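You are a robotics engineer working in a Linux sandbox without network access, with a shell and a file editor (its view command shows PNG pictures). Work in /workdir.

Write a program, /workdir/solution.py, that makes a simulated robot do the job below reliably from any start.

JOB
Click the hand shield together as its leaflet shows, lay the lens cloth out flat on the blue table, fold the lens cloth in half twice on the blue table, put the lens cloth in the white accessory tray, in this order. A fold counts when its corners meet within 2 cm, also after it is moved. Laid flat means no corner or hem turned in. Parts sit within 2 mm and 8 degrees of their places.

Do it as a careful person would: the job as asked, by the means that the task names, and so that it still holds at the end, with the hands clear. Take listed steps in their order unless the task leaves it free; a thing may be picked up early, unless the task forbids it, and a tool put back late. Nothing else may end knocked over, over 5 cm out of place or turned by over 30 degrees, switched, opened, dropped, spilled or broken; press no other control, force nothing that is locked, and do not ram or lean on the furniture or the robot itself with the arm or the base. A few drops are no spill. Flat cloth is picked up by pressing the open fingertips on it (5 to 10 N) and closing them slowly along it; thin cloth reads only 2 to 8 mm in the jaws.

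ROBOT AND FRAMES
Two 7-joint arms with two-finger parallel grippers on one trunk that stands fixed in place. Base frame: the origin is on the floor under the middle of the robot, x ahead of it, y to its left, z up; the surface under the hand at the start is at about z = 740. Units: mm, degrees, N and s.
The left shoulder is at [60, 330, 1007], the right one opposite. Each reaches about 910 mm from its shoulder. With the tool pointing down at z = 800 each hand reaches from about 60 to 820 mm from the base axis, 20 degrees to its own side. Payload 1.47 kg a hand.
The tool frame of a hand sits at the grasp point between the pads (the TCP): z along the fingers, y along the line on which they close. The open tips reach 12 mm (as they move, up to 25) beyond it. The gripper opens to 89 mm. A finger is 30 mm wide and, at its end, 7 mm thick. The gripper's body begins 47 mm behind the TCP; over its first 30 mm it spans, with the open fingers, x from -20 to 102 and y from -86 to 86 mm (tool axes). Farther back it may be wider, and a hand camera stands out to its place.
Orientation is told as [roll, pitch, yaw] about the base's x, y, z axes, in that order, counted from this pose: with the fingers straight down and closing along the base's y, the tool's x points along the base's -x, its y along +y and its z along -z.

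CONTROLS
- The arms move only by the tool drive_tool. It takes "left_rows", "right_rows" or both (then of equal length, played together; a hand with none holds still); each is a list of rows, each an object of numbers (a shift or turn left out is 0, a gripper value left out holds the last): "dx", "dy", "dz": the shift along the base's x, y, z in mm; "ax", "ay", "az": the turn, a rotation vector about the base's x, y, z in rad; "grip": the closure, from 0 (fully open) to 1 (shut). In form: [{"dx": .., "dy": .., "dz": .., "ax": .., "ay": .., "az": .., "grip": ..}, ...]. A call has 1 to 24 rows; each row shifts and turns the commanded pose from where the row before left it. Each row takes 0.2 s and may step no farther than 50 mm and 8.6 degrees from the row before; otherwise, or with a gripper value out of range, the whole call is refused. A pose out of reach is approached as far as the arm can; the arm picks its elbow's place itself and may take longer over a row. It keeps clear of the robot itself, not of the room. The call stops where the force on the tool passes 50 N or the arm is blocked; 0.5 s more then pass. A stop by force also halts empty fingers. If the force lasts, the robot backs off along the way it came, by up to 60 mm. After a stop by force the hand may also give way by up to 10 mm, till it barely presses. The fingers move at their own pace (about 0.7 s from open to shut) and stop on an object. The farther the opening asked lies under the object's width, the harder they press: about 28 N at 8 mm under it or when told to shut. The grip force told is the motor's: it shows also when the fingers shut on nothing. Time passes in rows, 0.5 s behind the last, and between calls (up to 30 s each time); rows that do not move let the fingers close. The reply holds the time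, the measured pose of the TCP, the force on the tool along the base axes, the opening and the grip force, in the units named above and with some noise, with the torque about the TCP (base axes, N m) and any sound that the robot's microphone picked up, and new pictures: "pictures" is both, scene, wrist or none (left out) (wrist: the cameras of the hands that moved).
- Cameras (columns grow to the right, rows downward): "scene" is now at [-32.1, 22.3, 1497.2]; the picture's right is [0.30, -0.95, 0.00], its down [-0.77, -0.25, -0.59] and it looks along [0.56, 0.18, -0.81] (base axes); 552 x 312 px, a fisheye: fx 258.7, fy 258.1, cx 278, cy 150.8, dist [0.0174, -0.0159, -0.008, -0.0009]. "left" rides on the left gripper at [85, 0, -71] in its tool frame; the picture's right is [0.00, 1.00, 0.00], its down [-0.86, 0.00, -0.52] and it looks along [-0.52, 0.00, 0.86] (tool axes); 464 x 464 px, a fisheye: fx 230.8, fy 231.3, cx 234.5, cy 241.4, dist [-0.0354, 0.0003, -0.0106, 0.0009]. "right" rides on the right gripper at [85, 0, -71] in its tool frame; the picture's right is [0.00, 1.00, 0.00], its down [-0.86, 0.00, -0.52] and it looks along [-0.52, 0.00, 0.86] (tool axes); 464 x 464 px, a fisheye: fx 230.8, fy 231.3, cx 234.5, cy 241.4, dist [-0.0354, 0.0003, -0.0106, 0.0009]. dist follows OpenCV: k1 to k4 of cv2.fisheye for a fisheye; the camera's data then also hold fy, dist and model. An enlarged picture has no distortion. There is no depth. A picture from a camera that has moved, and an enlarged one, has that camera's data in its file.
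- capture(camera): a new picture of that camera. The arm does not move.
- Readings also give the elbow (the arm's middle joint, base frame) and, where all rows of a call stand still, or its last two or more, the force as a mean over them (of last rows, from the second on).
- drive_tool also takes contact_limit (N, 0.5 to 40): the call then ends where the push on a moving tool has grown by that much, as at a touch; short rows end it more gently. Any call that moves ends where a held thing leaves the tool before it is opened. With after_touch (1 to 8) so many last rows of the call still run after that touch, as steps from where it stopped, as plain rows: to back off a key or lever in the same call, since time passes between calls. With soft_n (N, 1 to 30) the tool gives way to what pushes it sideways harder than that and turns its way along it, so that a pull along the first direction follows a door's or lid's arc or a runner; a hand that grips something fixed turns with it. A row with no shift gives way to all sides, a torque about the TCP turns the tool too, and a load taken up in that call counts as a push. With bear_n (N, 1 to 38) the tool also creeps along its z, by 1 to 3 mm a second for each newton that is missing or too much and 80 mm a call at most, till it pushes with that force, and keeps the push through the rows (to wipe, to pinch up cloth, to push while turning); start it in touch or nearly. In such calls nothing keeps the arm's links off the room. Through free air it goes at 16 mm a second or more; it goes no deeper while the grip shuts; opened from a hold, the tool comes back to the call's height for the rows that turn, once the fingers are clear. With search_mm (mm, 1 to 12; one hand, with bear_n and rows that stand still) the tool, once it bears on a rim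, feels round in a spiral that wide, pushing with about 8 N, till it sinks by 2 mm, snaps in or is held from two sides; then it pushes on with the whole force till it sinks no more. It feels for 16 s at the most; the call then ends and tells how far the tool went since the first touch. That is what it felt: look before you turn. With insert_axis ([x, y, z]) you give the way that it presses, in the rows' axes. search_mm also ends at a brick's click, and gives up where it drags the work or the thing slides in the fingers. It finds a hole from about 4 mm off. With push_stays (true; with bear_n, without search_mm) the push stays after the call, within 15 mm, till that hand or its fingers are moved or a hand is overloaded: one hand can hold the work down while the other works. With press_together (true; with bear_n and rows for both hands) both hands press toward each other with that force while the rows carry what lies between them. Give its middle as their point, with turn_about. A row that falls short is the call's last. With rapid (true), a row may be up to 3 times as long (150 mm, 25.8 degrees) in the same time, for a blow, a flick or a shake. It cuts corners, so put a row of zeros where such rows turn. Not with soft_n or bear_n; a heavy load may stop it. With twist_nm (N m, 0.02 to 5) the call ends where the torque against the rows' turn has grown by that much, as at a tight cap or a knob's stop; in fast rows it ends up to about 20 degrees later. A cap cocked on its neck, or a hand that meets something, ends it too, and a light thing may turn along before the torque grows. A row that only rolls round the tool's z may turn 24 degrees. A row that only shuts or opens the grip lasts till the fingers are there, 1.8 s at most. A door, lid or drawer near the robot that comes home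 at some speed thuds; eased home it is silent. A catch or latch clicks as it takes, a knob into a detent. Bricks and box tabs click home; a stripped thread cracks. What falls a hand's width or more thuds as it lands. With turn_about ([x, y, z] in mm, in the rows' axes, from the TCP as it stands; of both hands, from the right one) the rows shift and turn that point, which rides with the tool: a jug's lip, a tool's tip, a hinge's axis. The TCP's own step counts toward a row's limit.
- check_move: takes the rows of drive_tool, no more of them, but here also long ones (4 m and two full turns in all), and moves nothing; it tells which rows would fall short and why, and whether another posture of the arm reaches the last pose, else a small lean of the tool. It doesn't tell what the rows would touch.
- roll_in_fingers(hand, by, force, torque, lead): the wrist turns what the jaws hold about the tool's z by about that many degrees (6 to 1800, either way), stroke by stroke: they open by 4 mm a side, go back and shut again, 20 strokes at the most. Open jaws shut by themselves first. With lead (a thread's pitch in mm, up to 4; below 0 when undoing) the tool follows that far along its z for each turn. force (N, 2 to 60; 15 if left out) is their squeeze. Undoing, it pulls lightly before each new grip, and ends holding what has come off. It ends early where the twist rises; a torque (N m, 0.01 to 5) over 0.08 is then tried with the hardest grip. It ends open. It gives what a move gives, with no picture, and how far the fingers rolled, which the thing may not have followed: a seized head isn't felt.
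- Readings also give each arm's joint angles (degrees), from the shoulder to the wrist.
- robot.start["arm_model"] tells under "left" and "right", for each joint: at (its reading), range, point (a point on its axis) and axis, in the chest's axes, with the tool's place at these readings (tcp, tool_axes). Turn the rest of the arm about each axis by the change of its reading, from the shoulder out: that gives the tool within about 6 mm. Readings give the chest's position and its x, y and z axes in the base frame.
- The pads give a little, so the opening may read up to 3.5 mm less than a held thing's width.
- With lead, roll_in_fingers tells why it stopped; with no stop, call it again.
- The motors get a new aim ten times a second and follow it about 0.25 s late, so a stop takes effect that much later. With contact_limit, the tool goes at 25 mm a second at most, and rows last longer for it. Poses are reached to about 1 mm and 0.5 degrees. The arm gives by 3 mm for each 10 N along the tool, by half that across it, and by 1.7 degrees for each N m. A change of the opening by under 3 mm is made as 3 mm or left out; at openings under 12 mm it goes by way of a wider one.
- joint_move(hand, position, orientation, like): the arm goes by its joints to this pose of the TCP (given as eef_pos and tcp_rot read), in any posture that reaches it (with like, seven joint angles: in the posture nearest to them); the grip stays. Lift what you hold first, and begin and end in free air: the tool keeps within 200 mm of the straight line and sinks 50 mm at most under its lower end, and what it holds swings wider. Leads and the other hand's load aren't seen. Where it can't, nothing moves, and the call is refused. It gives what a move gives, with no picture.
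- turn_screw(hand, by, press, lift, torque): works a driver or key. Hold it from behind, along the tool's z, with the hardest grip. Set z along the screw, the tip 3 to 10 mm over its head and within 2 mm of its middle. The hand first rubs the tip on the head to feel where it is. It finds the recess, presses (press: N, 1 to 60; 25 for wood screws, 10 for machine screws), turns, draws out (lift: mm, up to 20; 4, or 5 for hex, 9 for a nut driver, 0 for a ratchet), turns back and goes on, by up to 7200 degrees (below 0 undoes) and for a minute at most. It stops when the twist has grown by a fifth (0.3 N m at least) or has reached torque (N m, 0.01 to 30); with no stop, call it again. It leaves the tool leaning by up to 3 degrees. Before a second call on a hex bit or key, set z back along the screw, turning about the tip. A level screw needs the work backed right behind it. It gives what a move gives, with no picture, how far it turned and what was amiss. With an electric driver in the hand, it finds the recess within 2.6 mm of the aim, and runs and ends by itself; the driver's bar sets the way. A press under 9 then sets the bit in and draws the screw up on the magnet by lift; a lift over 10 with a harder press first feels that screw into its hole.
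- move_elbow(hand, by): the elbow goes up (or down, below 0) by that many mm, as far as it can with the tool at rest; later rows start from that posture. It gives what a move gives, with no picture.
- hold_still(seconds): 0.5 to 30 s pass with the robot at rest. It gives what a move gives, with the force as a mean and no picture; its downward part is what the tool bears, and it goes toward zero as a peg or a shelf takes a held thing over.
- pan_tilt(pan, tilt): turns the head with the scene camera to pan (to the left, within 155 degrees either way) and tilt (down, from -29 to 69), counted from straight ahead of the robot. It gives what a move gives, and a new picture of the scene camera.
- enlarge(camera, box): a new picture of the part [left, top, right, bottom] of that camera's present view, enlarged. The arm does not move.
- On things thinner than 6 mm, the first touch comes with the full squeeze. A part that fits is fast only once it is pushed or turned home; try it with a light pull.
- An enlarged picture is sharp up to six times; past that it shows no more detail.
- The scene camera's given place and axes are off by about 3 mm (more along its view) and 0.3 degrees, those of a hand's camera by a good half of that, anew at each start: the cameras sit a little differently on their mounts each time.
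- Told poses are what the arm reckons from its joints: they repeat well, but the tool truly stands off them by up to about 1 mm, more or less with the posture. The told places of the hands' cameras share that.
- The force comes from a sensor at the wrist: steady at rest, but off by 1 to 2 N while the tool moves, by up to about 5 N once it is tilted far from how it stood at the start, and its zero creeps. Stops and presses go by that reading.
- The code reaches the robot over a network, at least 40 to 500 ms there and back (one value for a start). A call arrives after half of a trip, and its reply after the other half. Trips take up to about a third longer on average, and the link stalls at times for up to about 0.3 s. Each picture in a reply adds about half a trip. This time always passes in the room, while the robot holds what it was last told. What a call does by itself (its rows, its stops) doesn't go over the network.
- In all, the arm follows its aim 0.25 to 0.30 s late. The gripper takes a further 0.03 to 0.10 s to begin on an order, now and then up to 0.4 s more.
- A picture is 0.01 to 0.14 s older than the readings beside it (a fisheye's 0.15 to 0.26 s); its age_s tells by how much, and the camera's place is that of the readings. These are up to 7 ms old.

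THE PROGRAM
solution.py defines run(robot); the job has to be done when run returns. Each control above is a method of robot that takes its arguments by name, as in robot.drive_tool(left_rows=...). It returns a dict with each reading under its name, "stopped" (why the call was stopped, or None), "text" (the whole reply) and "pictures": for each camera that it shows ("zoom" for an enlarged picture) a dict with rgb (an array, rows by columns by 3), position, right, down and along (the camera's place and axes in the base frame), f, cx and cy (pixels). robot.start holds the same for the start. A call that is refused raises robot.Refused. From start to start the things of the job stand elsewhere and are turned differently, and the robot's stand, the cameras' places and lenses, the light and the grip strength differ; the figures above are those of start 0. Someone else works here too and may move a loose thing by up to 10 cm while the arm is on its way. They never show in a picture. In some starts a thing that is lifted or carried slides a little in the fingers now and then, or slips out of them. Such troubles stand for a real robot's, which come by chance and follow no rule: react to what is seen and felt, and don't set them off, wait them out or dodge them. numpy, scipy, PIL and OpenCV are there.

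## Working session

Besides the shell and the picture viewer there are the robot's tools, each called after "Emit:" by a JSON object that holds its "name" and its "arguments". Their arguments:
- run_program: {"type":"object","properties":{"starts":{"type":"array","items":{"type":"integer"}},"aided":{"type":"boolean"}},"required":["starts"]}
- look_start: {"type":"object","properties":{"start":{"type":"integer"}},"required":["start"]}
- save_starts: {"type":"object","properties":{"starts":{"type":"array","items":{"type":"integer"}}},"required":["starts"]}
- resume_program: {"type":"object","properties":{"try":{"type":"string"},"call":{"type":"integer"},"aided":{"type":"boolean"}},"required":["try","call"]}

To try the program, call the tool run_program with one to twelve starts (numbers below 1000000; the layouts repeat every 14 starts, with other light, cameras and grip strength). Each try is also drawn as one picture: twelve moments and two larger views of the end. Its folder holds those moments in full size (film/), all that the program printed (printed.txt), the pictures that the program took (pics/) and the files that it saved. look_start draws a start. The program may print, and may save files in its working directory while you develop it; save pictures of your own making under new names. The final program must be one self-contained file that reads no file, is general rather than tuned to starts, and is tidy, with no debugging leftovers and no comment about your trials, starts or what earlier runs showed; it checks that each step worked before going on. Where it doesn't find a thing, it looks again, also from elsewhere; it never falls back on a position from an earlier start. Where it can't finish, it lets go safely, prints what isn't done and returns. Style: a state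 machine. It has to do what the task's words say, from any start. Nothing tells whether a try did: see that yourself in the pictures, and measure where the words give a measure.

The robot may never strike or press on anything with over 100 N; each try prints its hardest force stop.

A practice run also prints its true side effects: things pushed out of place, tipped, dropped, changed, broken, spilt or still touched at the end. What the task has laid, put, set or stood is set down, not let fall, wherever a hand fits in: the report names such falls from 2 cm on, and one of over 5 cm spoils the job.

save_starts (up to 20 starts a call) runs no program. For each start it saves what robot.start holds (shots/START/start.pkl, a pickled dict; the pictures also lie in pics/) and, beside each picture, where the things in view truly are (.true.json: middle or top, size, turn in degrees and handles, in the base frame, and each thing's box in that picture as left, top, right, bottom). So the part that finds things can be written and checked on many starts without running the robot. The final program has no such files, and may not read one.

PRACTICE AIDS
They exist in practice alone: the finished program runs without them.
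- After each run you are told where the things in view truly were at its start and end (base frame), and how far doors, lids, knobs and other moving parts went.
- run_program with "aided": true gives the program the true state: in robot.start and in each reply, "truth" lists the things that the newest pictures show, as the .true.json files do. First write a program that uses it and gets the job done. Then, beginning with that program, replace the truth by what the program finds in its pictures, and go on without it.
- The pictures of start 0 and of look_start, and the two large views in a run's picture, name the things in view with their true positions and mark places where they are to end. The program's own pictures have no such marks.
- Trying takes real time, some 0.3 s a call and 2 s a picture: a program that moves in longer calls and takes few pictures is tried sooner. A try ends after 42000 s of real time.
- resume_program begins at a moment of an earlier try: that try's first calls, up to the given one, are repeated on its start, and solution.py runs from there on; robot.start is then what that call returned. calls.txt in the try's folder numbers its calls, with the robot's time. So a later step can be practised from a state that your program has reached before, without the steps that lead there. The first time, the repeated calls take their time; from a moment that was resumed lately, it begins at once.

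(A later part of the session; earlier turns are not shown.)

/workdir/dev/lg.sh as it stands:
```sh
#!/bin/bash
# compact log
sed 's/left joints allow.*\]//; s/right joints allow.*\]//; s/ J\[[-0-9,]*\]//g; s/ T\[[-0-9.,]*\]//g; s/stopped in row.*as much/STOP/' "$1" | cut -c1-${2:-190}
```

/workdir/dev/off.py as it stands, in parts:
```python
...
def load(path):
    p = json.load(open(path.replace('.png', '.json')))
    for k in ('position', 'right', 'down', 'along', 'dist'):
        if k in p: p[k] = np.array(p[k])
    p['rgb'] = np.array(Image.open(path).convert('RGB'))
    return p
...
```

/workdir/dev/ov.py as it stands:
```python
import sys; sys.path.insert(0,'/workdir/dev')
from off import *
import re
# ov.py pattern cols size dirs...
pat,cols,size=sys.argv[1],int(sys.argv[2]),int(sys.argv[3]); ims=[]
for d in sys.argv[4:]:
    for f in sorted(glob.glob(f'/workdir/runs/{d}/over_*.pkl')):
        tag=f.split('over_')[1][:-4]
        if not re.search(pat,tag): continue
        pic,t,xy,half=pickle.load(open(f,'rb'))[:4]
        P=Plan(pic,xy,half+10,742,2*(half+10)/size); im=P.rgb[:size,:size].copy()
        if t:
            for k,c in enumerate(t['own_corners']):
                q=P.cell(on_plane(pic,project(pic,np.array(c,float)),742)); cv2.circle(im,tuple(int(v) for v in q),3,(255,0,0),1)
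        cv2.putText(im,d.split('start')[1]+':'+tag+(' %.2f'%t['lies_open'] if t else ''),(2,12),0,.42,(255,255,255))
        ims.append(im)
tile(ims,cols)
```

```bash
cd /workdir; grep -E "cloth (flat|slid|hung|spread2|dragged)" runs/013_start{2,3,4,9,10,11}/log.txt runs/012_start1/log.txt | cut -d/ -f2- | sed 's/log.txt: *cloth//' | awk '$NF>0.7 || /hung/' | cut -c1-150; python3 dev/ov.py 'lay' 6 300 013_start8 013_start9 013_start4 013_start3
```

```text
013_start2/ spread2 [[582, 623, 742], [398, 645, 741], [389, 351, 747], [608, 348, 743]] 760.0 0.83
013_start2/ hung [[519, 667, 746], [304, 655, 665], [308, 366, 671], [533, 372, 741]] 746.0 0.76
013_start2/ slid [[571, 657, 746], [289, 621, 723], [318, 330, 741], [608, 363, 741]] 746.0 0.99
013_start2/ flat [[611, 656, 746], [320, 635, 741], [341, 341, 741], [633, 360, 741]] 747.0 1.0
013_start3/ spread2 [[617, 372, 741], [591, 551, 742], [408, 613, 741], [395, 325, 745]] 773.0 0.73
013_start3/ hung [[519, 409, 741], [531, 612, 749], [296, 634, 673], [310, 351, 684]] 755.0 0.67
013_start3/ slid [[599, 407, 741], [574, 610, 746], [282, 579, 735], [331, 311, 743]] 760.0 0.84
013_start3/ flat [[624, 401, 741], [611, 606, 746], [318, 591, 747], [349, 322, 744]] 760.0 0.85
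013_start3/ dragged [[591, 418, 741], [608, 622, 746], [312, 648, 745], [322, 355, 743]] 757.0 0.87
013_start3/ hung [[484, 401, 741], [500, 604, 747], [303, 630, 641], [331, 412, 628]] 748.0 0.57
013_start3/ flat [[616, 402, 741], [569, 601, 746], [284, 549, 747], [325, 360, 741]] 754.0 0.82
013_start3/ dragged [[616, 402, 741], [569, 601, 746], [284, 552, 745], [325, 360, 741]] 754.0 0.82
013_start3/ spread2 [[583, 352, 742], [373, 398, 745], [422, 592, 749], [589, 613, 745]] 772.0 0.71
013_start4/ spread2 [[668, 470, 742], [635, 188, 742], [411, 222, 741], [466, 508, 741]] 758.0 0.84
013_start4/ hung [[598, 487, 741], [564, 197, 757], [359, 227, 667], [361, 508, 687]] 757.0 0.79
013_start4/ slid [[598, 487, 741], [564, 197, 757], [359, 227, 667], [361, 508, 687]] 757.0 0.79
013_start4/ flat [[661, 499, 741], [673, 204, 751], [387, 192, 741], [366, 481, 741]] 751.0 0.98
013_start4/ hung [[583, 502, 741], [571, 206, 751], [361, 214, 671], [360, 499, 668]] 751.0 0.77
013_start4/ slid [[584, 502, 741], [577, 206, 751], [365, 210, 673], [361, 498, 668]] 751.0 0.78
013_start4/ flat [[651, 496, 741], [586, 207, 750], [353, 266, 691], [358, 551, 741]] 750.0 0.94
013_start4/ spread2 [[646, 429, 746], [476, 456, 741], [472, 173, 744], [628, 173, 756]] 771.0 0.71
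013_start9/ spread2 [[370, 354, 741], [396, 644, 744], [587, 599, 765], [613, 353, 743]] 765.0 0.85
013_start9/ hung [[302, 359, 669], [311, 651, 652], [516, 661, 741], [510, 388, 759]] 759.0 0.73
013_start9/ slid [[314, 343, 742], [301, 633, 741], [595, 647, 741], [591, 374, 759]] 759.0 0.97
013_start9/ flat [[345, 338, 742], [338, 632, 741], [634, 638, 741], [628, 357, 754]] 754.0 0.98
013_start9/ hung [[303, 370, 668], [302, 652, 662], [522, 657, 741], [519, 372, 749]] 750.0 0.76
013_start9/ slid [[330, 345, 744], [302, 624, 746], [593, 655, 741], [613, 373, 749]] 750.0 0.97
013_start9/ flat [[347, 359, 744], [338, 644, 745], [634, 652, 741], [632, 362, 749]] 749.0 0.98
013_start9/ hung [[312, 372, 654], [308, 653, 653], [430, 627, 746], [508, 384, 754]] 775.0 0.61
013_start9/ slid [[349, 351, 742], [342, 636, 744], [552, 607, 753], [634, 377, 753]] 762.0 0.86
013_start9/ flat [[351, 378, 743], [397, 664, 745], [596, 605, 742], [635, 366, 753]] 760.0 0.86
013_start10/ spread2 [[336, 333, 741], [363, 613, 741], [651, 591, 743], [623, 318, 752]] 754.0 0.95
013_start10/ dragged [[336, 334, 741], [363, 623, 741], [653, 590, 743], [623, 319, 752]] 753.0 0.96
013_start11/ spread2 [[423, 150, 746], [658, 163, 756], [655, 410, 755], [455, 440, 755]] 757.0 0.87
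013_start11/ spread2 [[423, 152, 753], [648, 162, 755], [647, 410, 755], [444, 435, 753]] 757.0 0.84
013_start11/ hung [[358, 160, 654], [552, 160, 748], [567, 442, 741], [352, 444, 653]] 755.0 0.69
013_start11/ flat [[394, 113, 748], [673, 159, 743], [612, 447, 742], [326, 376, 730]] 763.0 0.95
013_start11/ dragged [[394, 113, 748], [673, 159, 743], [612, 447, 742], [326, 376, 730]] 763.0 0.95
012_start1/ flat [[685, 487, 741], [669, 194, 742], [383, 219, 741], [395, 506, 749]] 749.0 0.97
```

View /workdir/pics/m.png

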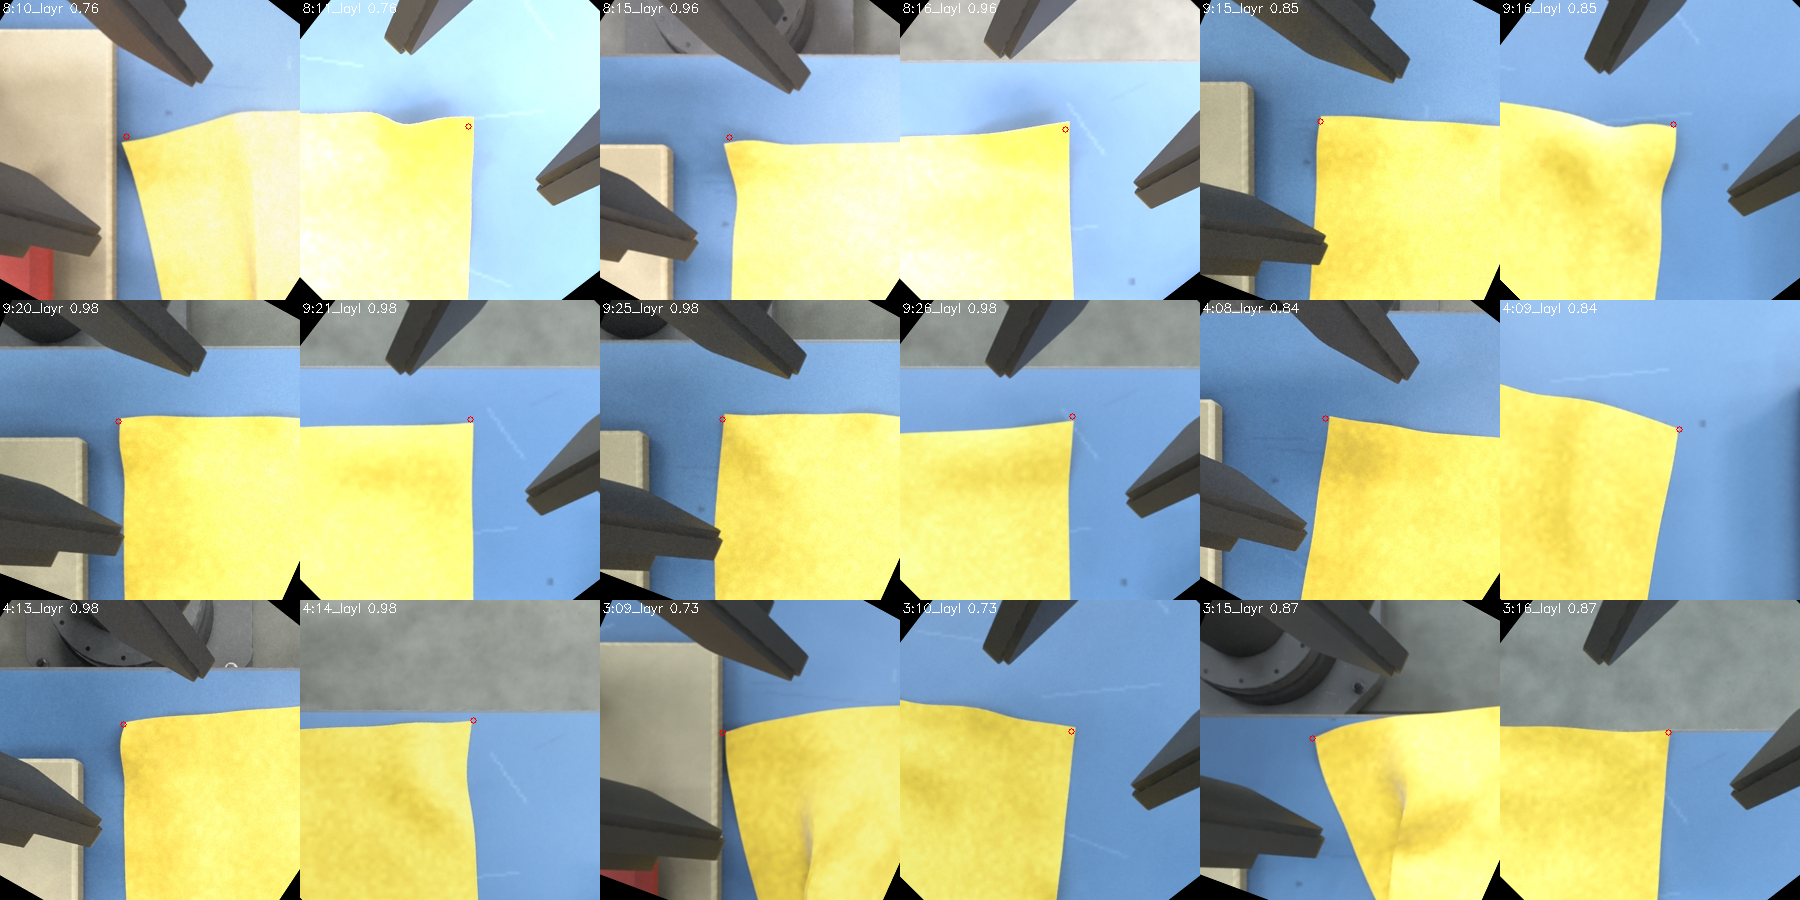

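```bash
cd /workdir; grep -E "cloth|GRIP|hem|fold" runs/012_start1/log.txt | cut -c1-170; echo; dev/lg.sh runs/013_start6/log.txt 230 | tail -32; grep -n "" runs/013_start2/calls.txt | sed -n 85,112p | cut -c1-120; ls runs/012_start1 runs/012_start1/pics
```

```text
   cloth flat [[685, 487, 741], [669, 194, 742], [383, 219, 741], [395, 506, 749]] 749.0 0.97
GRIP right [528. 234. 743. 267.   1.  15.] 42 -> 2.1 27.6
GRIP left [539. 477. 743. 267.  -1. -12.] 42 -> 2.1 27.7
   cloth hang1 [[661, 364, 776], [370, 351, 776], [370, 379, 782], [660, 371, 774]] 920.0 0.11
   cloth laid1 [[664, 362, 741], [365, 366, 741], [372, 361, 742], [664, 370, 742]] 769.0 0.48
   cloth fold1 [[664, 361, 741], [366, 366, 741], [373, 362, 742], [664, 369, 743]] 754.0 0.51
   cloth E [[664, 361, 741], [366, 366, 741], [373, 362, 742], [664, 369, 743]] 754.0 0.51
GRIP left [518. 350. 744. 270.  -0. -18.] 42 -> 3.2 28.2
   cloth E [[659, 362, 742], [383, 370, 741], [388, 364, 742], [659, 365, 744]] 756.0 0.48
GRIP left [518. 350. 744. 270.  -0. -18.] 42 -> 4.4 5.2
GRIP right [517. 247. 747. 270.   0.  33.] 42 -> 3.2 2.5
   cloth hang2 [[559, 360, 761], [559, 354, 761], [546, 355, 777], [566, 360, 769]] 913.0 0.08
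   cloth laid2 [[556, 350, 743], [553, 346, 741], [528, 355, 741], [553, 351, 744]] 769.0 0.23
   cloth fold2 [[555, 350, 744], [553, 346, 741], [528, 355, 741], [547, 353, 745]] 760.0 0.26
GRIP left [429. 245. 742. 220.   6.   5.] 36 -> 1.5 27.8
   cloth carried [[682, 511, 800], [638, 494, 776], [617, 487, 781], [682, 514, 812]] 962.0 0.12
   cloth carried [[651, 452, 745], [648, 452, 742], [624, 454, 741], [633, 464, 742]] 774.0 0.22

t253.3 r [415.4,470.9,860.0] [-0.2,62.0,-114.3] F[0.4,0.3,-0.8] w40.5/0.1  
t254.2 r [415.8,469.9,856.5] [-0.2,61.9,-114.5] F[0.3,0.2,-2.0] w40.5/0.2  
   cloth Ar [[472, 391, 741], [401, 465, 741], [609, 522, 757], [566, 512, 777]] 897.0 0.32
corner right [403. 467.] angle 91 inset [25.  2.]
t255.6 r [421.2,454.9,767.4] [-0.1,57.8,-114.4] F[0.4,0.3,-1.9] w40.5/0.1  
t256.6 r [423.5,458.7,766.6] [-0.3,58.0,-114.5] F[-0.3,-0.3,0.8] w40.5/0.5  
t262.5 r [426.4,463.4,766.5] [0.0,58.5,-114.2] F[-0.4,-1.0,3.7] w1.2/2.6  right hand out of reach, approached as far as the arm can: row 2 (row 2: the arm is stretched; short by 0.0 mm and 0.0 degrees)
t263.9 r [425.1,463.0,775.4] [0.0,57.9,-114.6] F[0.2,0.3,-1.7] w1.2/2.5  
GRIP right [431. 478. 750. 246.  20.  44.] 40 -> 1.2 2.5
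t267.5 l [273.7,588.3,1044.6] [-0.1,-0.1,179.8] F[0.3,-0.7,0.6] w1.6/27.6 r [266.2,362.2,1037.5] [0.1,44.9,-114.1] F[0.3,0.3,-1.1] w1.2/3.1  
t272.6 l [609.9,573.2,814.8] [-0.1,-0.1,179.8] F[0.2,-0.7,0.4] w1.6/27.7 r [598.0,345.8,802.5] [14.7,59.3,-105.6] F[0.4,0.5,-2.2] w0.7/2.9  
t274.7 l [609.6,573.0,886.9] [-0.2,0.1,179.8] F[0.6,-0.5,1.1] w44.4/0.1  
t277.1 l [421.6,517.2,1010.2] [0.2,5.9,179.8] F[0.3,-0.5,0.6] w44.4/0.0  
t278.8  
   cloth spread1 [[360, 498, 741], [602, 347, 774], [514, 562, 741], [533, 512, 743]] 781.0 0.44
D [362.  499.5] 283
t280.5 l [377.8,502.1,861.8] [0.0,-12.2,-170.1] F[0.1,-0.6,0.8] w39.6/0.1  
t281.4  
   cloth Dl [[360, 498, 741], [602, 347, 774], [514, 562, 741], [533, 512, 743]] 781.0 0.45
corner left [360. 500.] angle 92 inset [29.  3.]
t282.8 l [381.4,501.0,773.0] [0.0,-12.3,-170.1] F[0.6,-0.8,0.7] w39.6/0.0  
t283.8 l [380.2,500.5,767.5] [0.0,-12.2,-170.1] F[0.4,-0.8,0.8] w39.6/0.1  
t285.6 l [380.9,501.1,767.9] [-0.3,-12.1,-169.8] F[0.4,-0.8,1.5] w2.3/4.6 stopped in row 1 (right hand): the held thing left the tool; the comma 
t286.8 l [381.1,501.4,782.7] [-0.2,-12.1,-169.8] F[0.0,-0.6,0.4] w2.3/5.1  
GRIP left [375. 500. 743. 190. -12.  -2.] 40 -> 2.3 5.1
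t290.7 l [272.5,637.2,1044.7] [0.0,0.0,179.9] F[0.4,-0.7,0.6] w2.3/5.0 r [265.6,362.5,1037.2] [0.1,44.8,-114.0] F[0.2,0.2,-1.4] w0.0/0.1  
TROUBLE slipped
t293.5 l [272.1,637.6,1114.3] [0.0,0.0,179.9] F[0.3,-0.8,0.8] w45.3/0.0 r [257.2,342.9,1098.2] [0.1,44.8,-114.0] F[0.4,0.1,-1.1] w44.9/0.3  
t296.5 r [331.2,92.5,1014.5] [0.0,0.1,-135.0] F[-0.6,0.6,-0.1] w45.3/0.1  
t298.9 l [421.2,518.4,1010.8] [-0.1,6.0,180.0] F[0.2,-0.6,0.5] w45.3/0.0  
t300.5  
   cloth spread2 [[380, 689, 7], [217, 544, 4], [83, 782, 11], [180, 689, 27]] 30.0 0.47
85:85 142.0 s drive_tool
86:86 147.3 s drive_tool
87:87 147.4 s enlarge
88:88 150.2 s drive_tool
89:89 152.8 s drive_tool
90:90 155.4 s drive_tool
91:91 156.3 s drive_tool
92:92 156.3 s capture
93:93 158.8 s drive_tool
94:94 160.4 s drive_tool
95:95 161.3 s drive_tool
96:96 163.4 s drive_tool
97:97 165.4 s drive_tool
98:98 166.3 s drive_tool
99:99 169.1 s drive_tool
100:100 170.7 s drive_tool
101:101 170.8 s capture
102:102 173.9 s drive_tool
103:103 175.7 s drive_tool
104:104 176.6 s drive_tool
105:105 178.8 s drive_tool
106:106 180.2 s drive_tool
107:107 181.0 s drive_tool
108:108 183.1 s drive_tool
109:109 184.7 s drive_tool
110:110 184.8 s capture
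111:111 188.5 s drive_tool
112:112 190.5 s drive_tool
runs/012_start1:
calls.txt
film
film.png
log.txt
over_01_flat.pkl
over_02_fold1.pkl
over_03_E.pkl
over_04_E.pkl
over_05_fold2.pkl
over_06_carried.pkl
pics
printed.txt
solution.py

runs/012_start1/pics:
111_zoom.json
111_zoom.png
114_left.json
114_left.png
115_zoom.json
115_zoom.png
124_scene.json
124_scene.png
125_zoom.json
125_zoom.png
127_zoom.json
127_zoom.png
132_zoom.json
132_zoom.png
134_zoom.json
134_zoom.png
140_zoom.json
140_zoom.png
145_zoom.json
145_zoom.png
151_zoom.json
151_zoom.png
159_zoom.json
159_zoom.png
161_zoom.json
161_zoom.png
166_zoom.json
166_zoom.png
174_zoom.json
174_zoom.png
182_zoom.json
182_zoom.png
```

```bash
cd /workdir; cat dev/clear.py dev/fake.py dev/t1.py dev/e4.py; cat runs/013_start2/calls.txt | tail -50 | cut -c1-100
```

```text
import sys, pickle, re, glob
sys.path.insert(0,'/workdir/dev')
from core import *
def spheres(model, joints):
    p, r, pts, ax = model.forward(np.array(joints))
    out = []
    def cap(a, b, rad, name):
        for s in np.linspace(0, 1, max(2, int(length(b - a) / 25) + 1)): out.append((*(a + s * (b - a)), rad, name))
    cap(pts[1], pts[2], 58, 0); cap(pts[2], pts[3], 60, 1)
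    cap(pts[3] - 40 * ax[3], pts[3] + 40 * ax[3], 55, 1)
    u = ax[4] * np.sign((pts[4] - pts[3]) @ ax[4]); k = pts[4] - 342.5 * u
    cap(pts[3], k + 60 * u, 55, 2); cap(k + 60 * u, pts[4], 48, 2)
    cap(pts[4] - 30 * ax[5], pts[4] + 30 * ax[5], 48, 3)
    z = r[:, 2]
    cap(pts[6] - 110 * z, pts[6] + 60 * z, 45, 4)
    for x in (0, 40, 82):
        for y in ((-66, -33, 0, 33, 66) if x == 0 else (-15, 15)):
            out.append((*(p + r @ [x, y, -67]), 20, 5)); out.append((*(p + r @ [x, y, -90]), 20, 5))
    cap(p - 40 * z, p + 10 * z, 16, 6)
    return np.array(out)
def gap(ml, jl, mr, jr):
    a, b = spheres(ml, jl), spheres(mr, jr)
    d = np.linalg.norm(a[:, None, :3] - b[None, :, :3], axis=2) - a[:, None, 3] - b[None, :, 3]
    i, j = np.unravel_index(np.argmin(d), d.shape)
    return round(d[i, j]), int(a[i, 4]), int(b[j, 4])
class Rb: pass
def rig_for(k, cls=Rig):
    r = Rb(); r.start = pickle.load(open(f'/workdir/shots/{k}/start.pkl', 'rb')); return cls(r)
if __name__ == '__main__':
    for d in sys.argv[1:]:
        k = int(d.split('start')[1]); rig = rig_for(k % 14); J = {'l': rig.left.joints, 'r': rig.right.joints}; lo = []
        for line in open(f'/workdir/runs/{d}/log.txt'):
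            m = re.findall(r' ([lr]) \[.*?J\[([-0-9,]*)\]', line)
            for h, j in m: J[h] = np.radians([int(v) for v in j.split(',')])
            if m:
                g = gap(rig.left.model, J['l'], rig.right.model, J['r'])
                flag = 'BLOCK' if 'blocked' in line else 'FORCE' if 'passed its limit' in line else 'SHORT' if 'reach' in line or 'robot itself' in line else ''
                if g[0] < 25 or flag: lo.append((line.split()[0], g, flag))
        print(d, lo[:8])
import sys, pickle; sys.path.insert(0,'/workdir'); sys.path.insert(0,'/workdir/dev')
import numpy as np, solution as S, clear
from core import *
S.log = lambda *a: None; S.peek = lambda *a, **k: None; S.Rig.note = S._note
class Fake:
    """Kinematic stand-in: reports reach, joint margins and clearance between the arms."""
    class Refused(Exception): pass
    def __init__(self, k, grip=4.2):
        self.start = pickle.load(open(f'/workdir/shots/{k}/start.pkl', 'rb')); self.s = dict(self.start); self.grip = grip
        self.m = {h: Kinematics(self.start['arm_model'][h], np.array(self.start['chest position']), self.start['chest axes']) for h in ('left', 'right')}
        self.J = {h: np.radians(self.start[h + '_joint angles']) for h in self.m}; self.pose = {h: self.m[h].forward(self.J[h])[:2] for h in self.m}; self.t = 0; self.quiet = False
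    def reply(self):
        for h in self.m:
            self.s[h + '_eef_pos'] = list(self.pose[h][0]); self.s[h + '_tcp_rot'] = angles_of(self.pose[h][1]); self.s[h + '_joint angles'] = list(np.degrees(self.J[h]))
        return dict(self.s, stopped=None, text='')
    def joint_move(self, hand, position, orientation, like=None):
        R = Rotation.from_euler('xyz', orientation, degrees=True).as_matrix() @ DOWN
        self.pose[hand] = np.array(position), R; self.J[hand] = self.m[hand].posture(*self.pose[hand]); self.t += 3
        print('  joint_move', hand, np.round(position)); return self.reply()
    def drive_tool(self, left_rows=None, right_rows=None, **o):
        rows = {h: r for h, r in (('left', left_rows), ('right', right_rows)) if r}; worst = {h: 999 for h in rows}; g = (999,); low = {h: 999 for h in rows}
        for i in range(len(next(iter(rows.values())))):
            self.t += .2
            for h, r in rows.items():
                r = r[i]; d = np.array([r.get(k, 0) for k in ('dx', 'dy', 'dz', 'ax', 'ay', 'az')], float)
                assert length(d[:3]) <= 50 and length(d[3:]) <= .1501, d
                P, R = self.pose[h]; self.pose[h] = P + d[:3], Rotation.from_rotvec(d[3:]).as_matrix() @ R
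                if 'grip' in r: self.s[h + '_grip_width'] = max(self.grip, 88.8 * (1 - r['grip']))
                seed = self.J[h].copy(); seed[2] *= .7; j = self.m[h].solve(*self.pose[h], seed)
                if j is None: worst[h] = -999
                else: self.J[h] = j; worst[h] = min(worst[h], self.m[h].margin(j))
            g = min(g, clear.gap(self.m['left'], self.J['left'], self.m['right'], self.J['right']) + (str(np.round(self.pose['right'][0] - self.o).astype(int)),))
        if 'bear_n' in o:
            for h in rows:
                P, R = self.pose[h]; self.pose[h] = P - UP * (P[2] + 25 * R[2, 2] - 13 * abs(R[2, 0]) - 740), R
        self.t += .7
        if not self.quiet and 'bear_n' not in o: print('  t%.0f' % self.t, ' '.join('%s %s lean %d margin %d J%s' % (h[0], np.round(self.pose[h][0] + 25 * self.pose[h][1][:, 2] - self.o).astype(int), np.degrees(np.arccos(min(1, -self.pose[h][1][2, 2]))), worst[h], np.degrees(self.J[h])[[2, 4, 5, 6]].astype(int)) for h in rows), 'gap', g)
        return self.reply()
ZONES = {0: (320, 322.5), 1: (370, 172.5), 7: (370, 122.5)}
def make(k):
    f = Fake(k); f.o = np.r_[ZONES[k], 740]; rig = S.Rig(f); rig.note(f.reply()); rig.left.sync(); rig.right.sync()
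    return f, rig, S.Cloth(rig, *ZONES[k])
from fake import *
class Sh:
    def __init__(s, C, tip): s.C, s.tip = C, tip; s.plan = type('P', (), dict(x=np.zeros(1), y=np.zeros(1))); s.outline = np.array([tip, tip + 50.])
    def extreme(s, way, near=None, r=0): return s.tip if near is None else near
    def inward(s, tip): return unit(s.C.p(170, 170) - tip)
    def foothold(s, tip, *a, **k): return tip + 28 * s.inward(tip)
    def angle(s, *a): return 90
for k in map(int, sys.argv[1:]):
    f, rig, C = make(k); print('layout', k)
    S.OPT.update(along=1, slide=0, dlean=-12, carry=1, open1=44, open2=44, inset=5, lean2=18, n=0)
    S.see = lambda rig, arm, xy, half, tag='': Sh(C, C.p(25, 70))
    C.park_right(); C.survey('')
    print('kite'); C.kite(Sh(C, C.p(100, 100)), 180); print('spread'); C.spread(False); S.let_go(rig, [C.L], 45); C.survey('')
    print('D'); C.second_corner(Sh(C, C.p(110, 170))); C.spread(False); S.let_go(rig, [C.L, C.R], 45); C.park_right(); C.survey('')
    print('lay'); C.lay_back(Sh(C, C.p(0, 0)), C.p(50, 40), C.p(60, 330)); C.survey('')
    print('drag'); C.drag(C.p(190, 55), [100, 0]); C.drag(C.p(190, 180), [100, 0], 88)
    print('carry'); C.carry([C.p(40, 35), C.p(40, 180), C.p(185, 180), C.p(185, 35)], C.p(200, 410), 15)
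def yellow(rgb):
    c = cv2.GaussianBlur(rgb, (3, 3), 0).astype(float)
    return (np.minimum(c[..., 0], c[..., 1] * 1.25) - c[..., 2] > 0.3 * c.max(2)) & (c[..., 1] > 0.68 * c[..., 0]) & (c[..., 0] > 40)
def overhead(rig, arm, xy, h=330, half=190, tag=''):
    az = bearing(np.asarray(xy[:2]) - arm.model.shoulder[:2])
    R = tool(180, 6, 0)
    arm.travel(at(xy, 740 + h) - R @ CAMERA_IN_TOOL + [20, 0, 0], R)
    pic = rig.close_up(arm, square(xy, half, 740)); t = ct(rig.seen, tag)
    keep('over_%s' % tag, (pic, t))
    return pic, t
def cloth_exp(rig, opening, across, inset, bear):
    L, R = rig.left, rig.right
    t = ct(rig.robot.start); c = np.array(t['own_corners'][0]); m = np.array(t['centre'])
    side = frame([.55, .83, -.12], np.array([-.83, .55, 0]))
    if side[2, 0] < 0: side = side @ turn(UP, 180)
    R.travel([360, 60, 1035], side)
    pic, t = overhead(rig, L, m, tag='0')
    plan = Plan(pic, c, 30, 742, .5); mask = yellow(plan.rgb) & (np.hypot(plan.x - c[0], plan.y - c[1]) < 22)
    d = unit([plan.x[mask].mean() - c[0], plan.y[mask].mean() - c[1]])
    g = c[:2] + d * inset
    yaw = 180 + wrap(bearing(d) + (0 if across else 90) - 180, 180)
    log('corner', c, d, yaw)
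    Rg = tool(yaw)
    L.travel(at(g, 850), Rg)
    L.move(at(g, 772), opening=opening)
    L.move(at(g, 750), contact_limit=6)
    rig.enlarge('left', [130, 200, 340, 380])
    rows = [dict(grip=grip_for(o), dx=.01) for o in np.linspace(opening, 0, 5)[1:]] + [{'dx': .01}] * 2
    L.drive(rows, **({'bear_n': 7} if bear else {}))
    rig.enlarge('left', [130, 200, 340, 380])
    L.drive(L.rows(at(g, 900)) + L.rows([500, 290, 1200]))
    if L.opening < 0.3: log('missed'); rig.capture('scene'); ct(rig.seen); return
    for k in range(4):
        if k: L.move(axes=tool(yaw + (1 if yaw < 180 else -1) * 50 * k))
        pic = rig.close_up(R, np.r_[square([500, 290], 110, 1200), square([500, 290], 110, 760)]); keep('hang%d' % k, (pic, ct(rig.seen), L.position, L.axes))
    L.drive(L.rows([645, 320, 1130]) + L.rows([600, 320, 950]) + L.rows([420, 320, 785]))
    L.drive(L.rows(opening=30) + L.rows([420, 320, 860]))
    overhead(rig, L, [560, 320], tag='1')
def asm_exp(rig):
    S = rig.robot.start
    rig.capture('scene'); T = rig.seen['truth']
    shell = np.array(truth(rig.seen, 'hand shield')['centre'])
    W = shell[:2] + [45.5, 0]; K = shell[:2] + [-59.5, 0]
    arm = rig.left if shell[1] > 120 else rig.right
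    other = rig.right if arm is rig.left else rig.left
    other.move([350, 450 * np.sign(other.model.shoulder[1]), 1050])
    yaw = 90 if arm is rig.left else -90
    Rg = tool(yaw)
    glasses = sorted([t['centre'] for t in T if 'glass' in t['name'] and 'retainer' not in t['name']])
    B = shell[:2] + [-120, -90]
    arm.travel(at(shell[:2] + [-34, -128], 880), Rg)
    B = shell[:2] + [105, -122]
    for o in (88, 75, 63, 51, 28, 0):
        B = shell[:2] + [-90, -122]
        arm.move(at(B, 840), tool(yaw + 90 if yaw > 0 else yaw - 90) if False else Rg, opening=o)
        break
    for k, G in enumerate(glasses):
        arm.move(at(G, 840), Rg, opening=66)
        keep('glass%d' % k, rig.close_up(arm, square(G, 75, 760)))
        arm.move(at(G, 779))
        if k == 0:
            arm.move(at(G, 765), contact_limit=4); arm.move(at(G, 779))
        arm.move(opening=46)
        arm.drive(arm.rows(at(G, 830)) + arm.rows(at(W, 830)))
        keep('over%d' % k, (rig.close_up(arm, np.r_[square(W, 70, 770), square(W, 70, 810)]), arm.position, arm.axes))
        arm.move(at(W, 800))
        keep('near%d' % k, (rig.close_up(arm, np.r_[square(W, 70, 770)]), arm.position, arm.axes))
        arm.move(at(W, 770), contact_limit=6)
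        rig.close_up(arm, square(W, 70, 770)); log([t for t in rig.seen['truth'] if 'glass' in t['name']])
        arm.move(opening=62)
        arm.move(at(W, 840))
        keep('after%d' % k, rig.close_up(arm, square(W, 75, 770))); log([t for t in rig.seen['truth'] if 'glass' in t['name']])
    t = [t for t in T if 'retainer' in t['name']][0]
    Rr = tool(yaw + wrap(t['yaw'] + 0 - yaw, 180))
    arm.move(at(t['centre'], 860), Rr, opening=70)
    keep('ret', rig.close_up(arm, square(t['centre'], 80, 760)))
    arm.move(at(t['centre'], 779)); arm.move(opening=44)
    arm.drive(arm.rows(at(t['centre'], 840)) + arm.rows(at(W, 840), Rg) + arm.rows(at(W, 806)))
    keep('near3', (rig.close_up(arm, np.r_[square(W, 70, 770)]), arm.position, arm.axes))
    arm.move(at(W, 780), contact_limit=8)
    arm.move(at(W, 775), contact_limit=15)
    arm.move(at(W, 775), contact_limit=15)
    arm.move(opening=62); arm.move(at(W, 840))
    keep('after3', rig.close_up(arm, square(W, 75, 770)))
    t = [t for t in T if 'grip' in t['name']][0]; G = np.array(t['centre'][:2]) + [0, 33]
    arm.move(at(G, 870), Rg, opening=50)
    keep('grip', rig.close_up(arm, square(t['centre'], 80, 770)))
    arm.move(at(G, 797)); arm.move(opening=10)
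    arm.move(at(G, 860))
    Rk = turn(UP, -90) @ Rg
    if not arm.passable(at(K, 860), Rk): log('not passable')
    arm.travel(at(K, 860), Rk); arm.move(at(K, 817))
    keep('near4', (rig.close_up(arm, np.r_[square(K, 70, 770)]), arm.position, arm.axes))
    arm.move(at(K, 790), contact_limit=8)
    arm.move(at(K, 785), contact_limit=15)
    arm.move(at(K, 785), contact_limit=15)
    arm.move(opening=50); arm.move(at(K, 880))
    keep('after4', rig.close_up(arm, square(K, 110, 770)))
    B = shell[:2] + [-150, -130]
    arm.travel(at(B, 850), Rg)
    for o in (88, 75, 63, 51, 28, 0):
        arm.move(at(B, 785), opening=o); arm.move(at(B, 750), contact_limit=3); log('touch', o, arm.opening, arm.position[2], arm.force[2]); arm.move(at(B, 785))
def run(robot):
    rig = Rig(robot); k = which(robot); log(os.getcwd(), k)
    V = {1: (22, False, 24, True), 5: (22, True, 24, True), 8: (16, False, 20, False), 12: (16, True, 20, False), 4: (22, True, 22, False), 7: (22, False, 24, False), 11: (14, True, 15, True), 13: (28, True, 26, True)}
    if k in V: cloth_exp(rig, *V[k])
    else: asm_exp(rig)
97 165.4 s drive_tool
98 166.3 s drive_tool
99 169.1 s drive_tool
100 170.7 s drive_tool
101 170.8 s capture
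102 173.9 s drive_tool
103 175.7 s drive_tool
104 176.6 s drive_tool
105 178.8 s drive_tool
106 180.2 s drive_tool
107 181.0 s drive_tool
108 183.1 s drive_tool
109 184.7 s drive_tool
110 184.8 s capture
111 188.5 s drive_tool
112 190.5 s drive_tool
113 191.5 s drive_tool
114 193.7 s drive_tool
115 195.7 s drive_tool
116 200.7 s drive_tool
117 203.9 s drive_tool
118 206.7 s drive_tool
119 209.8 s drive_tool
120 211.8 s drive_tool
121 212.6 s drive_tool
122 212.7 s capture
123 215.8 s drive_tool
124 216.6 s drive_tool
125 216.7 s enlarge
126 218.0 s drive_tool
127 219.0 s drive_tool
128 220.8 s drive_tool
129 222.0 s drive_tool
130 222.1 s enlarge
131 222.9 s drive_tool
132 224.6 s drive_tool
133 225.4 s drive_tool
134 226.9 s drive_tool
135 227.9 s drive_tool
136 233.7 s drive_tool
137 234.9 s drive_tool
138 235.0 s enlarge
139 236.0 s drive_tool
140 237.6 s drive_tool
141 238.6 s drive_tool
142 239.6 s drive_tool
143 240.6 s drive_tool
144 242.2 s drive_tool
145 243.6 s drive_tool
146 243.7 s enlarge
```

```bash
cd /workdir; sed -n 95,215p dev/cl2.py; ls runs/011_start1/*.pkl; python3 - <<'E'
import json,glob
for k in (0,1,7):
    for t in json.load(open(glob.glob(f'/workdir/shots/{k}/pics/*scene.true.json')[0])) :
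        if isinstance(t,dict): print(k,{a:b for a,b in t.items() if a!='box'})
E
```

```text
    if arm.name == 'right': yaw = 180 + az
    for lean in (6, 12, 20, 28, 36):
        R = tool(yaw, lean, yaw - 180)
        P = at(xy, TABLE + h) - R @ CAMERA_IN_TOOL + at(heading(yaw - 180) * h * math.tan(math.radians(8 - lean)) * 0.7, 0)
        need = needed_lean(arm, P + TIP * R[:, 2], yaw - 180)
        if need is not None and need <= lean: break
    arm.yaw = yaw
    if length(P - arm.aim) > 1: arm.travel(P, R)
    return see(rig, arm, xy, half, tag)

def see(rig, arm, xy, half, tag=''):
    pic = rig.close_up(arm, square(xy, half, TABLE)); t = ct(rig.seen, tag)
    OPT['n'] = OPT.get('n', 0) + 1
    keep('over_%02d_%s' % (OPT['n'], tag), (pic, t, xy, half))
    plan = Plan(pic, xy, half + 10, TABLE + 2, 1.0 if half > 100 else 0.5)
    return Shape(plan)

def pinch_pose(arm, xy, yaw):
    lean = needed_lean(arm, at(xy, TABLE + 40), yaw - 180, 626) or 0
    if lean: lean = max(lean, 8)
    R = tool(yaw, lean, yaw - 180)
    return at(xy, TABLE) - TIP * R[:, 2] + (12 if lean else 0) * R[:, 0], R

def hover(arm, xy, yaw, opening, h=85):
    P, R = pinch_pose(arm, xy, yaw)
    arm.yaw = yaw
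    if arm.passable(P + h * UP, R): arm.move(P + h * UP, R, opening)
    else:
        arm.travel(P + (h + 20) * UP, R); arm.move(P + h * UP, R, opening)

def pinch(rig, arm, xy, yaw, opening=PINCH, force=7):
    P, R = pinch_pose(arm, xy, yaw)
    log('pinch', arm.name, np.round(xy), 'yaw', round(yaw), 'mode', OPT['close'])
    arm.drive(arm.rows(P + 30 * UP, R, opening) + arm.rows(P + 6 * UP))
    arm.drive([{}, {}], bear_n=force)
    if OPT['close'] == 0:
        arm.drive([{'dz': -2.0}, {'grip': 1.0}, {}]); arm.sync()
    elif OPT['close'] == 1:
        arm.drive([{'grip': grip_for(9)}], bear_n=force)
        arm.drive([{'grip': 1.0}, {}]); arm.sync()
    else:
        arm.drive([{'grip': 1.0}, {}], bear_n=force)
        arm.drive([{'grip': 1.0, 'dz': 3.0}, {}]); arm.sync()
    arm.move(arm.aim + 14 * UP)
    log('GRIP', arm.name, OPT['close'], opening, arm.opening, arm.reading('grasp_force'))
    arm.pinched = np.asarray(xy)
    return arm.opening > 0.9

def pinch_corner(rig, arm, tip, inward, yaw, tag):
    opening = PINCH
    for attempt in range(3):
        hover(arm, tip + 28 * inward, yaw, opening)
        shape = see(rig, arm, tip + 10 * inward, 55, tag)
        tip = shape.extreme(-inward, tip, 40); inward = shape.inward(tip)
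        g = shape.foothold(tip, opening, yaw)
        arm.corner = tip
        if pinch(rig, arm, g, yaw, opening): return
        opening += 5
    raise Trouble('pinch')

def move_tray(rig, centre, yaw, to, to_yaw):
    L = rig.left
    g = lambda c, a: np.asarray(c[:2]) - 107.5 * heading(a)
    R = tool(yaw + 90 + 180 * 0)
    L.travel(at(g(centre, yaw), 880), R)
    L.drive(L.rows(at(g(centre, yaw), 778), opening=34) + L.rows(opening=0))
    L.drive(L.rows(at(g(to, to_yaw), 778), tool(to_yaw + 90), speed=120) + L.rows(opening=34) + L.rows(at(g(to, to_yaw), 860)))

def setup(rig):
    rig.capture('scene'); T = rig.seen
    B = truth(T, 'short kitting board')['centre']; x0, y0 = B[0] - 200, B[1] + 192.5
    t = truth(T, 'white accessory tray') or truth(rig.robot.start, 'white accessory tray'); c = t.get('top') or t['centre']
    rig.left.yaw = rig.right.yaw = 180
    move_tray(rig, c, wrap(t['yaw'], 90), [c[0], y0 + 512], 0)
    return x0, y0

def span(rig):
    return length(tip_of(rig.left) - tip_of(rig.right))

def stretch(rig, most):
    L, R = rig.left, rig.right
    way = unit(tip_of(L) - tip_of(R)); before = span(rig)
    if most > before + 3:
        r = L.move(L.aim + way * (most - before), speed=60, contact_limit=2.0)
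        log('stretched', round(before), round(span(rig)), bool(r['stopped']), L.opening, R.opening)
        if r['stopped']: return span(rig) - 5
    return span(rig)

class Cloth:
    def __init__(self, rig, x0, y0):
        self.rig, self.o = rig, np.array([x0, y0])
        self.L, self.R = rig.left, rig.right
        self.ry = 180 + azimuth(self.R, self.o + [60, 60])

    def p(self, x, y, z=None):
        return self.o + [x, y] if z is None else at(self.o + [x, y], TABLE + z)

    def survey(self, tag):
        return look_down(self.rig, self.L, self.p(180, 195), tag=tag)

    def holding(self):
        if min(self.L.opening, self.R.opening) < 0.5: raise Trouble('slipped')

    def park_right(self):
        follow(self.rig, {self.R: [(self.p(-10, -160, 250), self.ry)]})

    def kite(self, shape):
        rig, L, R = self.rig, self.L, self.R
        way = {0: heading(90), 1: heading(180), 2: heading(-90), 3: heading(0)}[OPT['first']]
        tip = shape.extreme(way); inward = shape.inward(tip)
        g = shape.foothold(tip, 40, 180, .9)
        hover(L, g, 180, 40, 110)
        if not pinch(rig, L, g, 180, 40): raise Trouble('first pinch')
        follow(rig, {L: [(at(g, TABLE + 200), 180), (self.p(0, 90, 400), 180), (self.p(-75, 50, 380), 180), (self.p(-65, 50, 140), 180), (self.p(0, 65, 60), 180), (self.p(235, 135, 60), 180)]})
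        for step in range(5):
            if L.opening < .5: raise Trouble('slipped')
            shape = look_down(rig, R, self.p(45, 70), 230, 95, 'tail')
            tail = shape.outline[np.argmax(np.linalg.norm(shape.outline - tip_of(L)[:2], axis=1))]
            if shape.outline[:, 0].min() > self.o[0] + 14: break
            follow(rig, {L: [(tip_of(L) + [25, 38, 42], 180)]}, speed=120)
        log('tail', tail)
runs/011_start1/over_01_heap.pkl
runs/011_start1/over_02_tail.pkl
runs/011_start1/over_03_tail.pkl
runs/011_start1/over_04_tail.pkl
runs/011_start1/over_05_A.pkl
runs/011_start1/over_06_A.pkl
runs/011_start1/over_07_spread.pkl
runs/011_start1/over_08_D.pkl
runs/011_start1/over_09_spread.pkl
runs/011_start1/over_10_layR.pkl
runs/011_start1/over_11_layL.pkl
runs/011_start1/over_12_layL.pkl
runs/011_start1/over_13_flat.pkl
runs/011_start1/over_14_f1R.pkl
runs/011_start1/over_15_f1L.pkl
runs/011_start1/over_16_f1L.pkl
runs/011_start1/over_17_farleft.pkl
runs/011_start1/over_18_farright.pkl
runs/011_start1/over_19_fold1.pkl
runs/011_start1/over_20_fold2.pkl
runs/011_start1/over_21_carried.pkl
```

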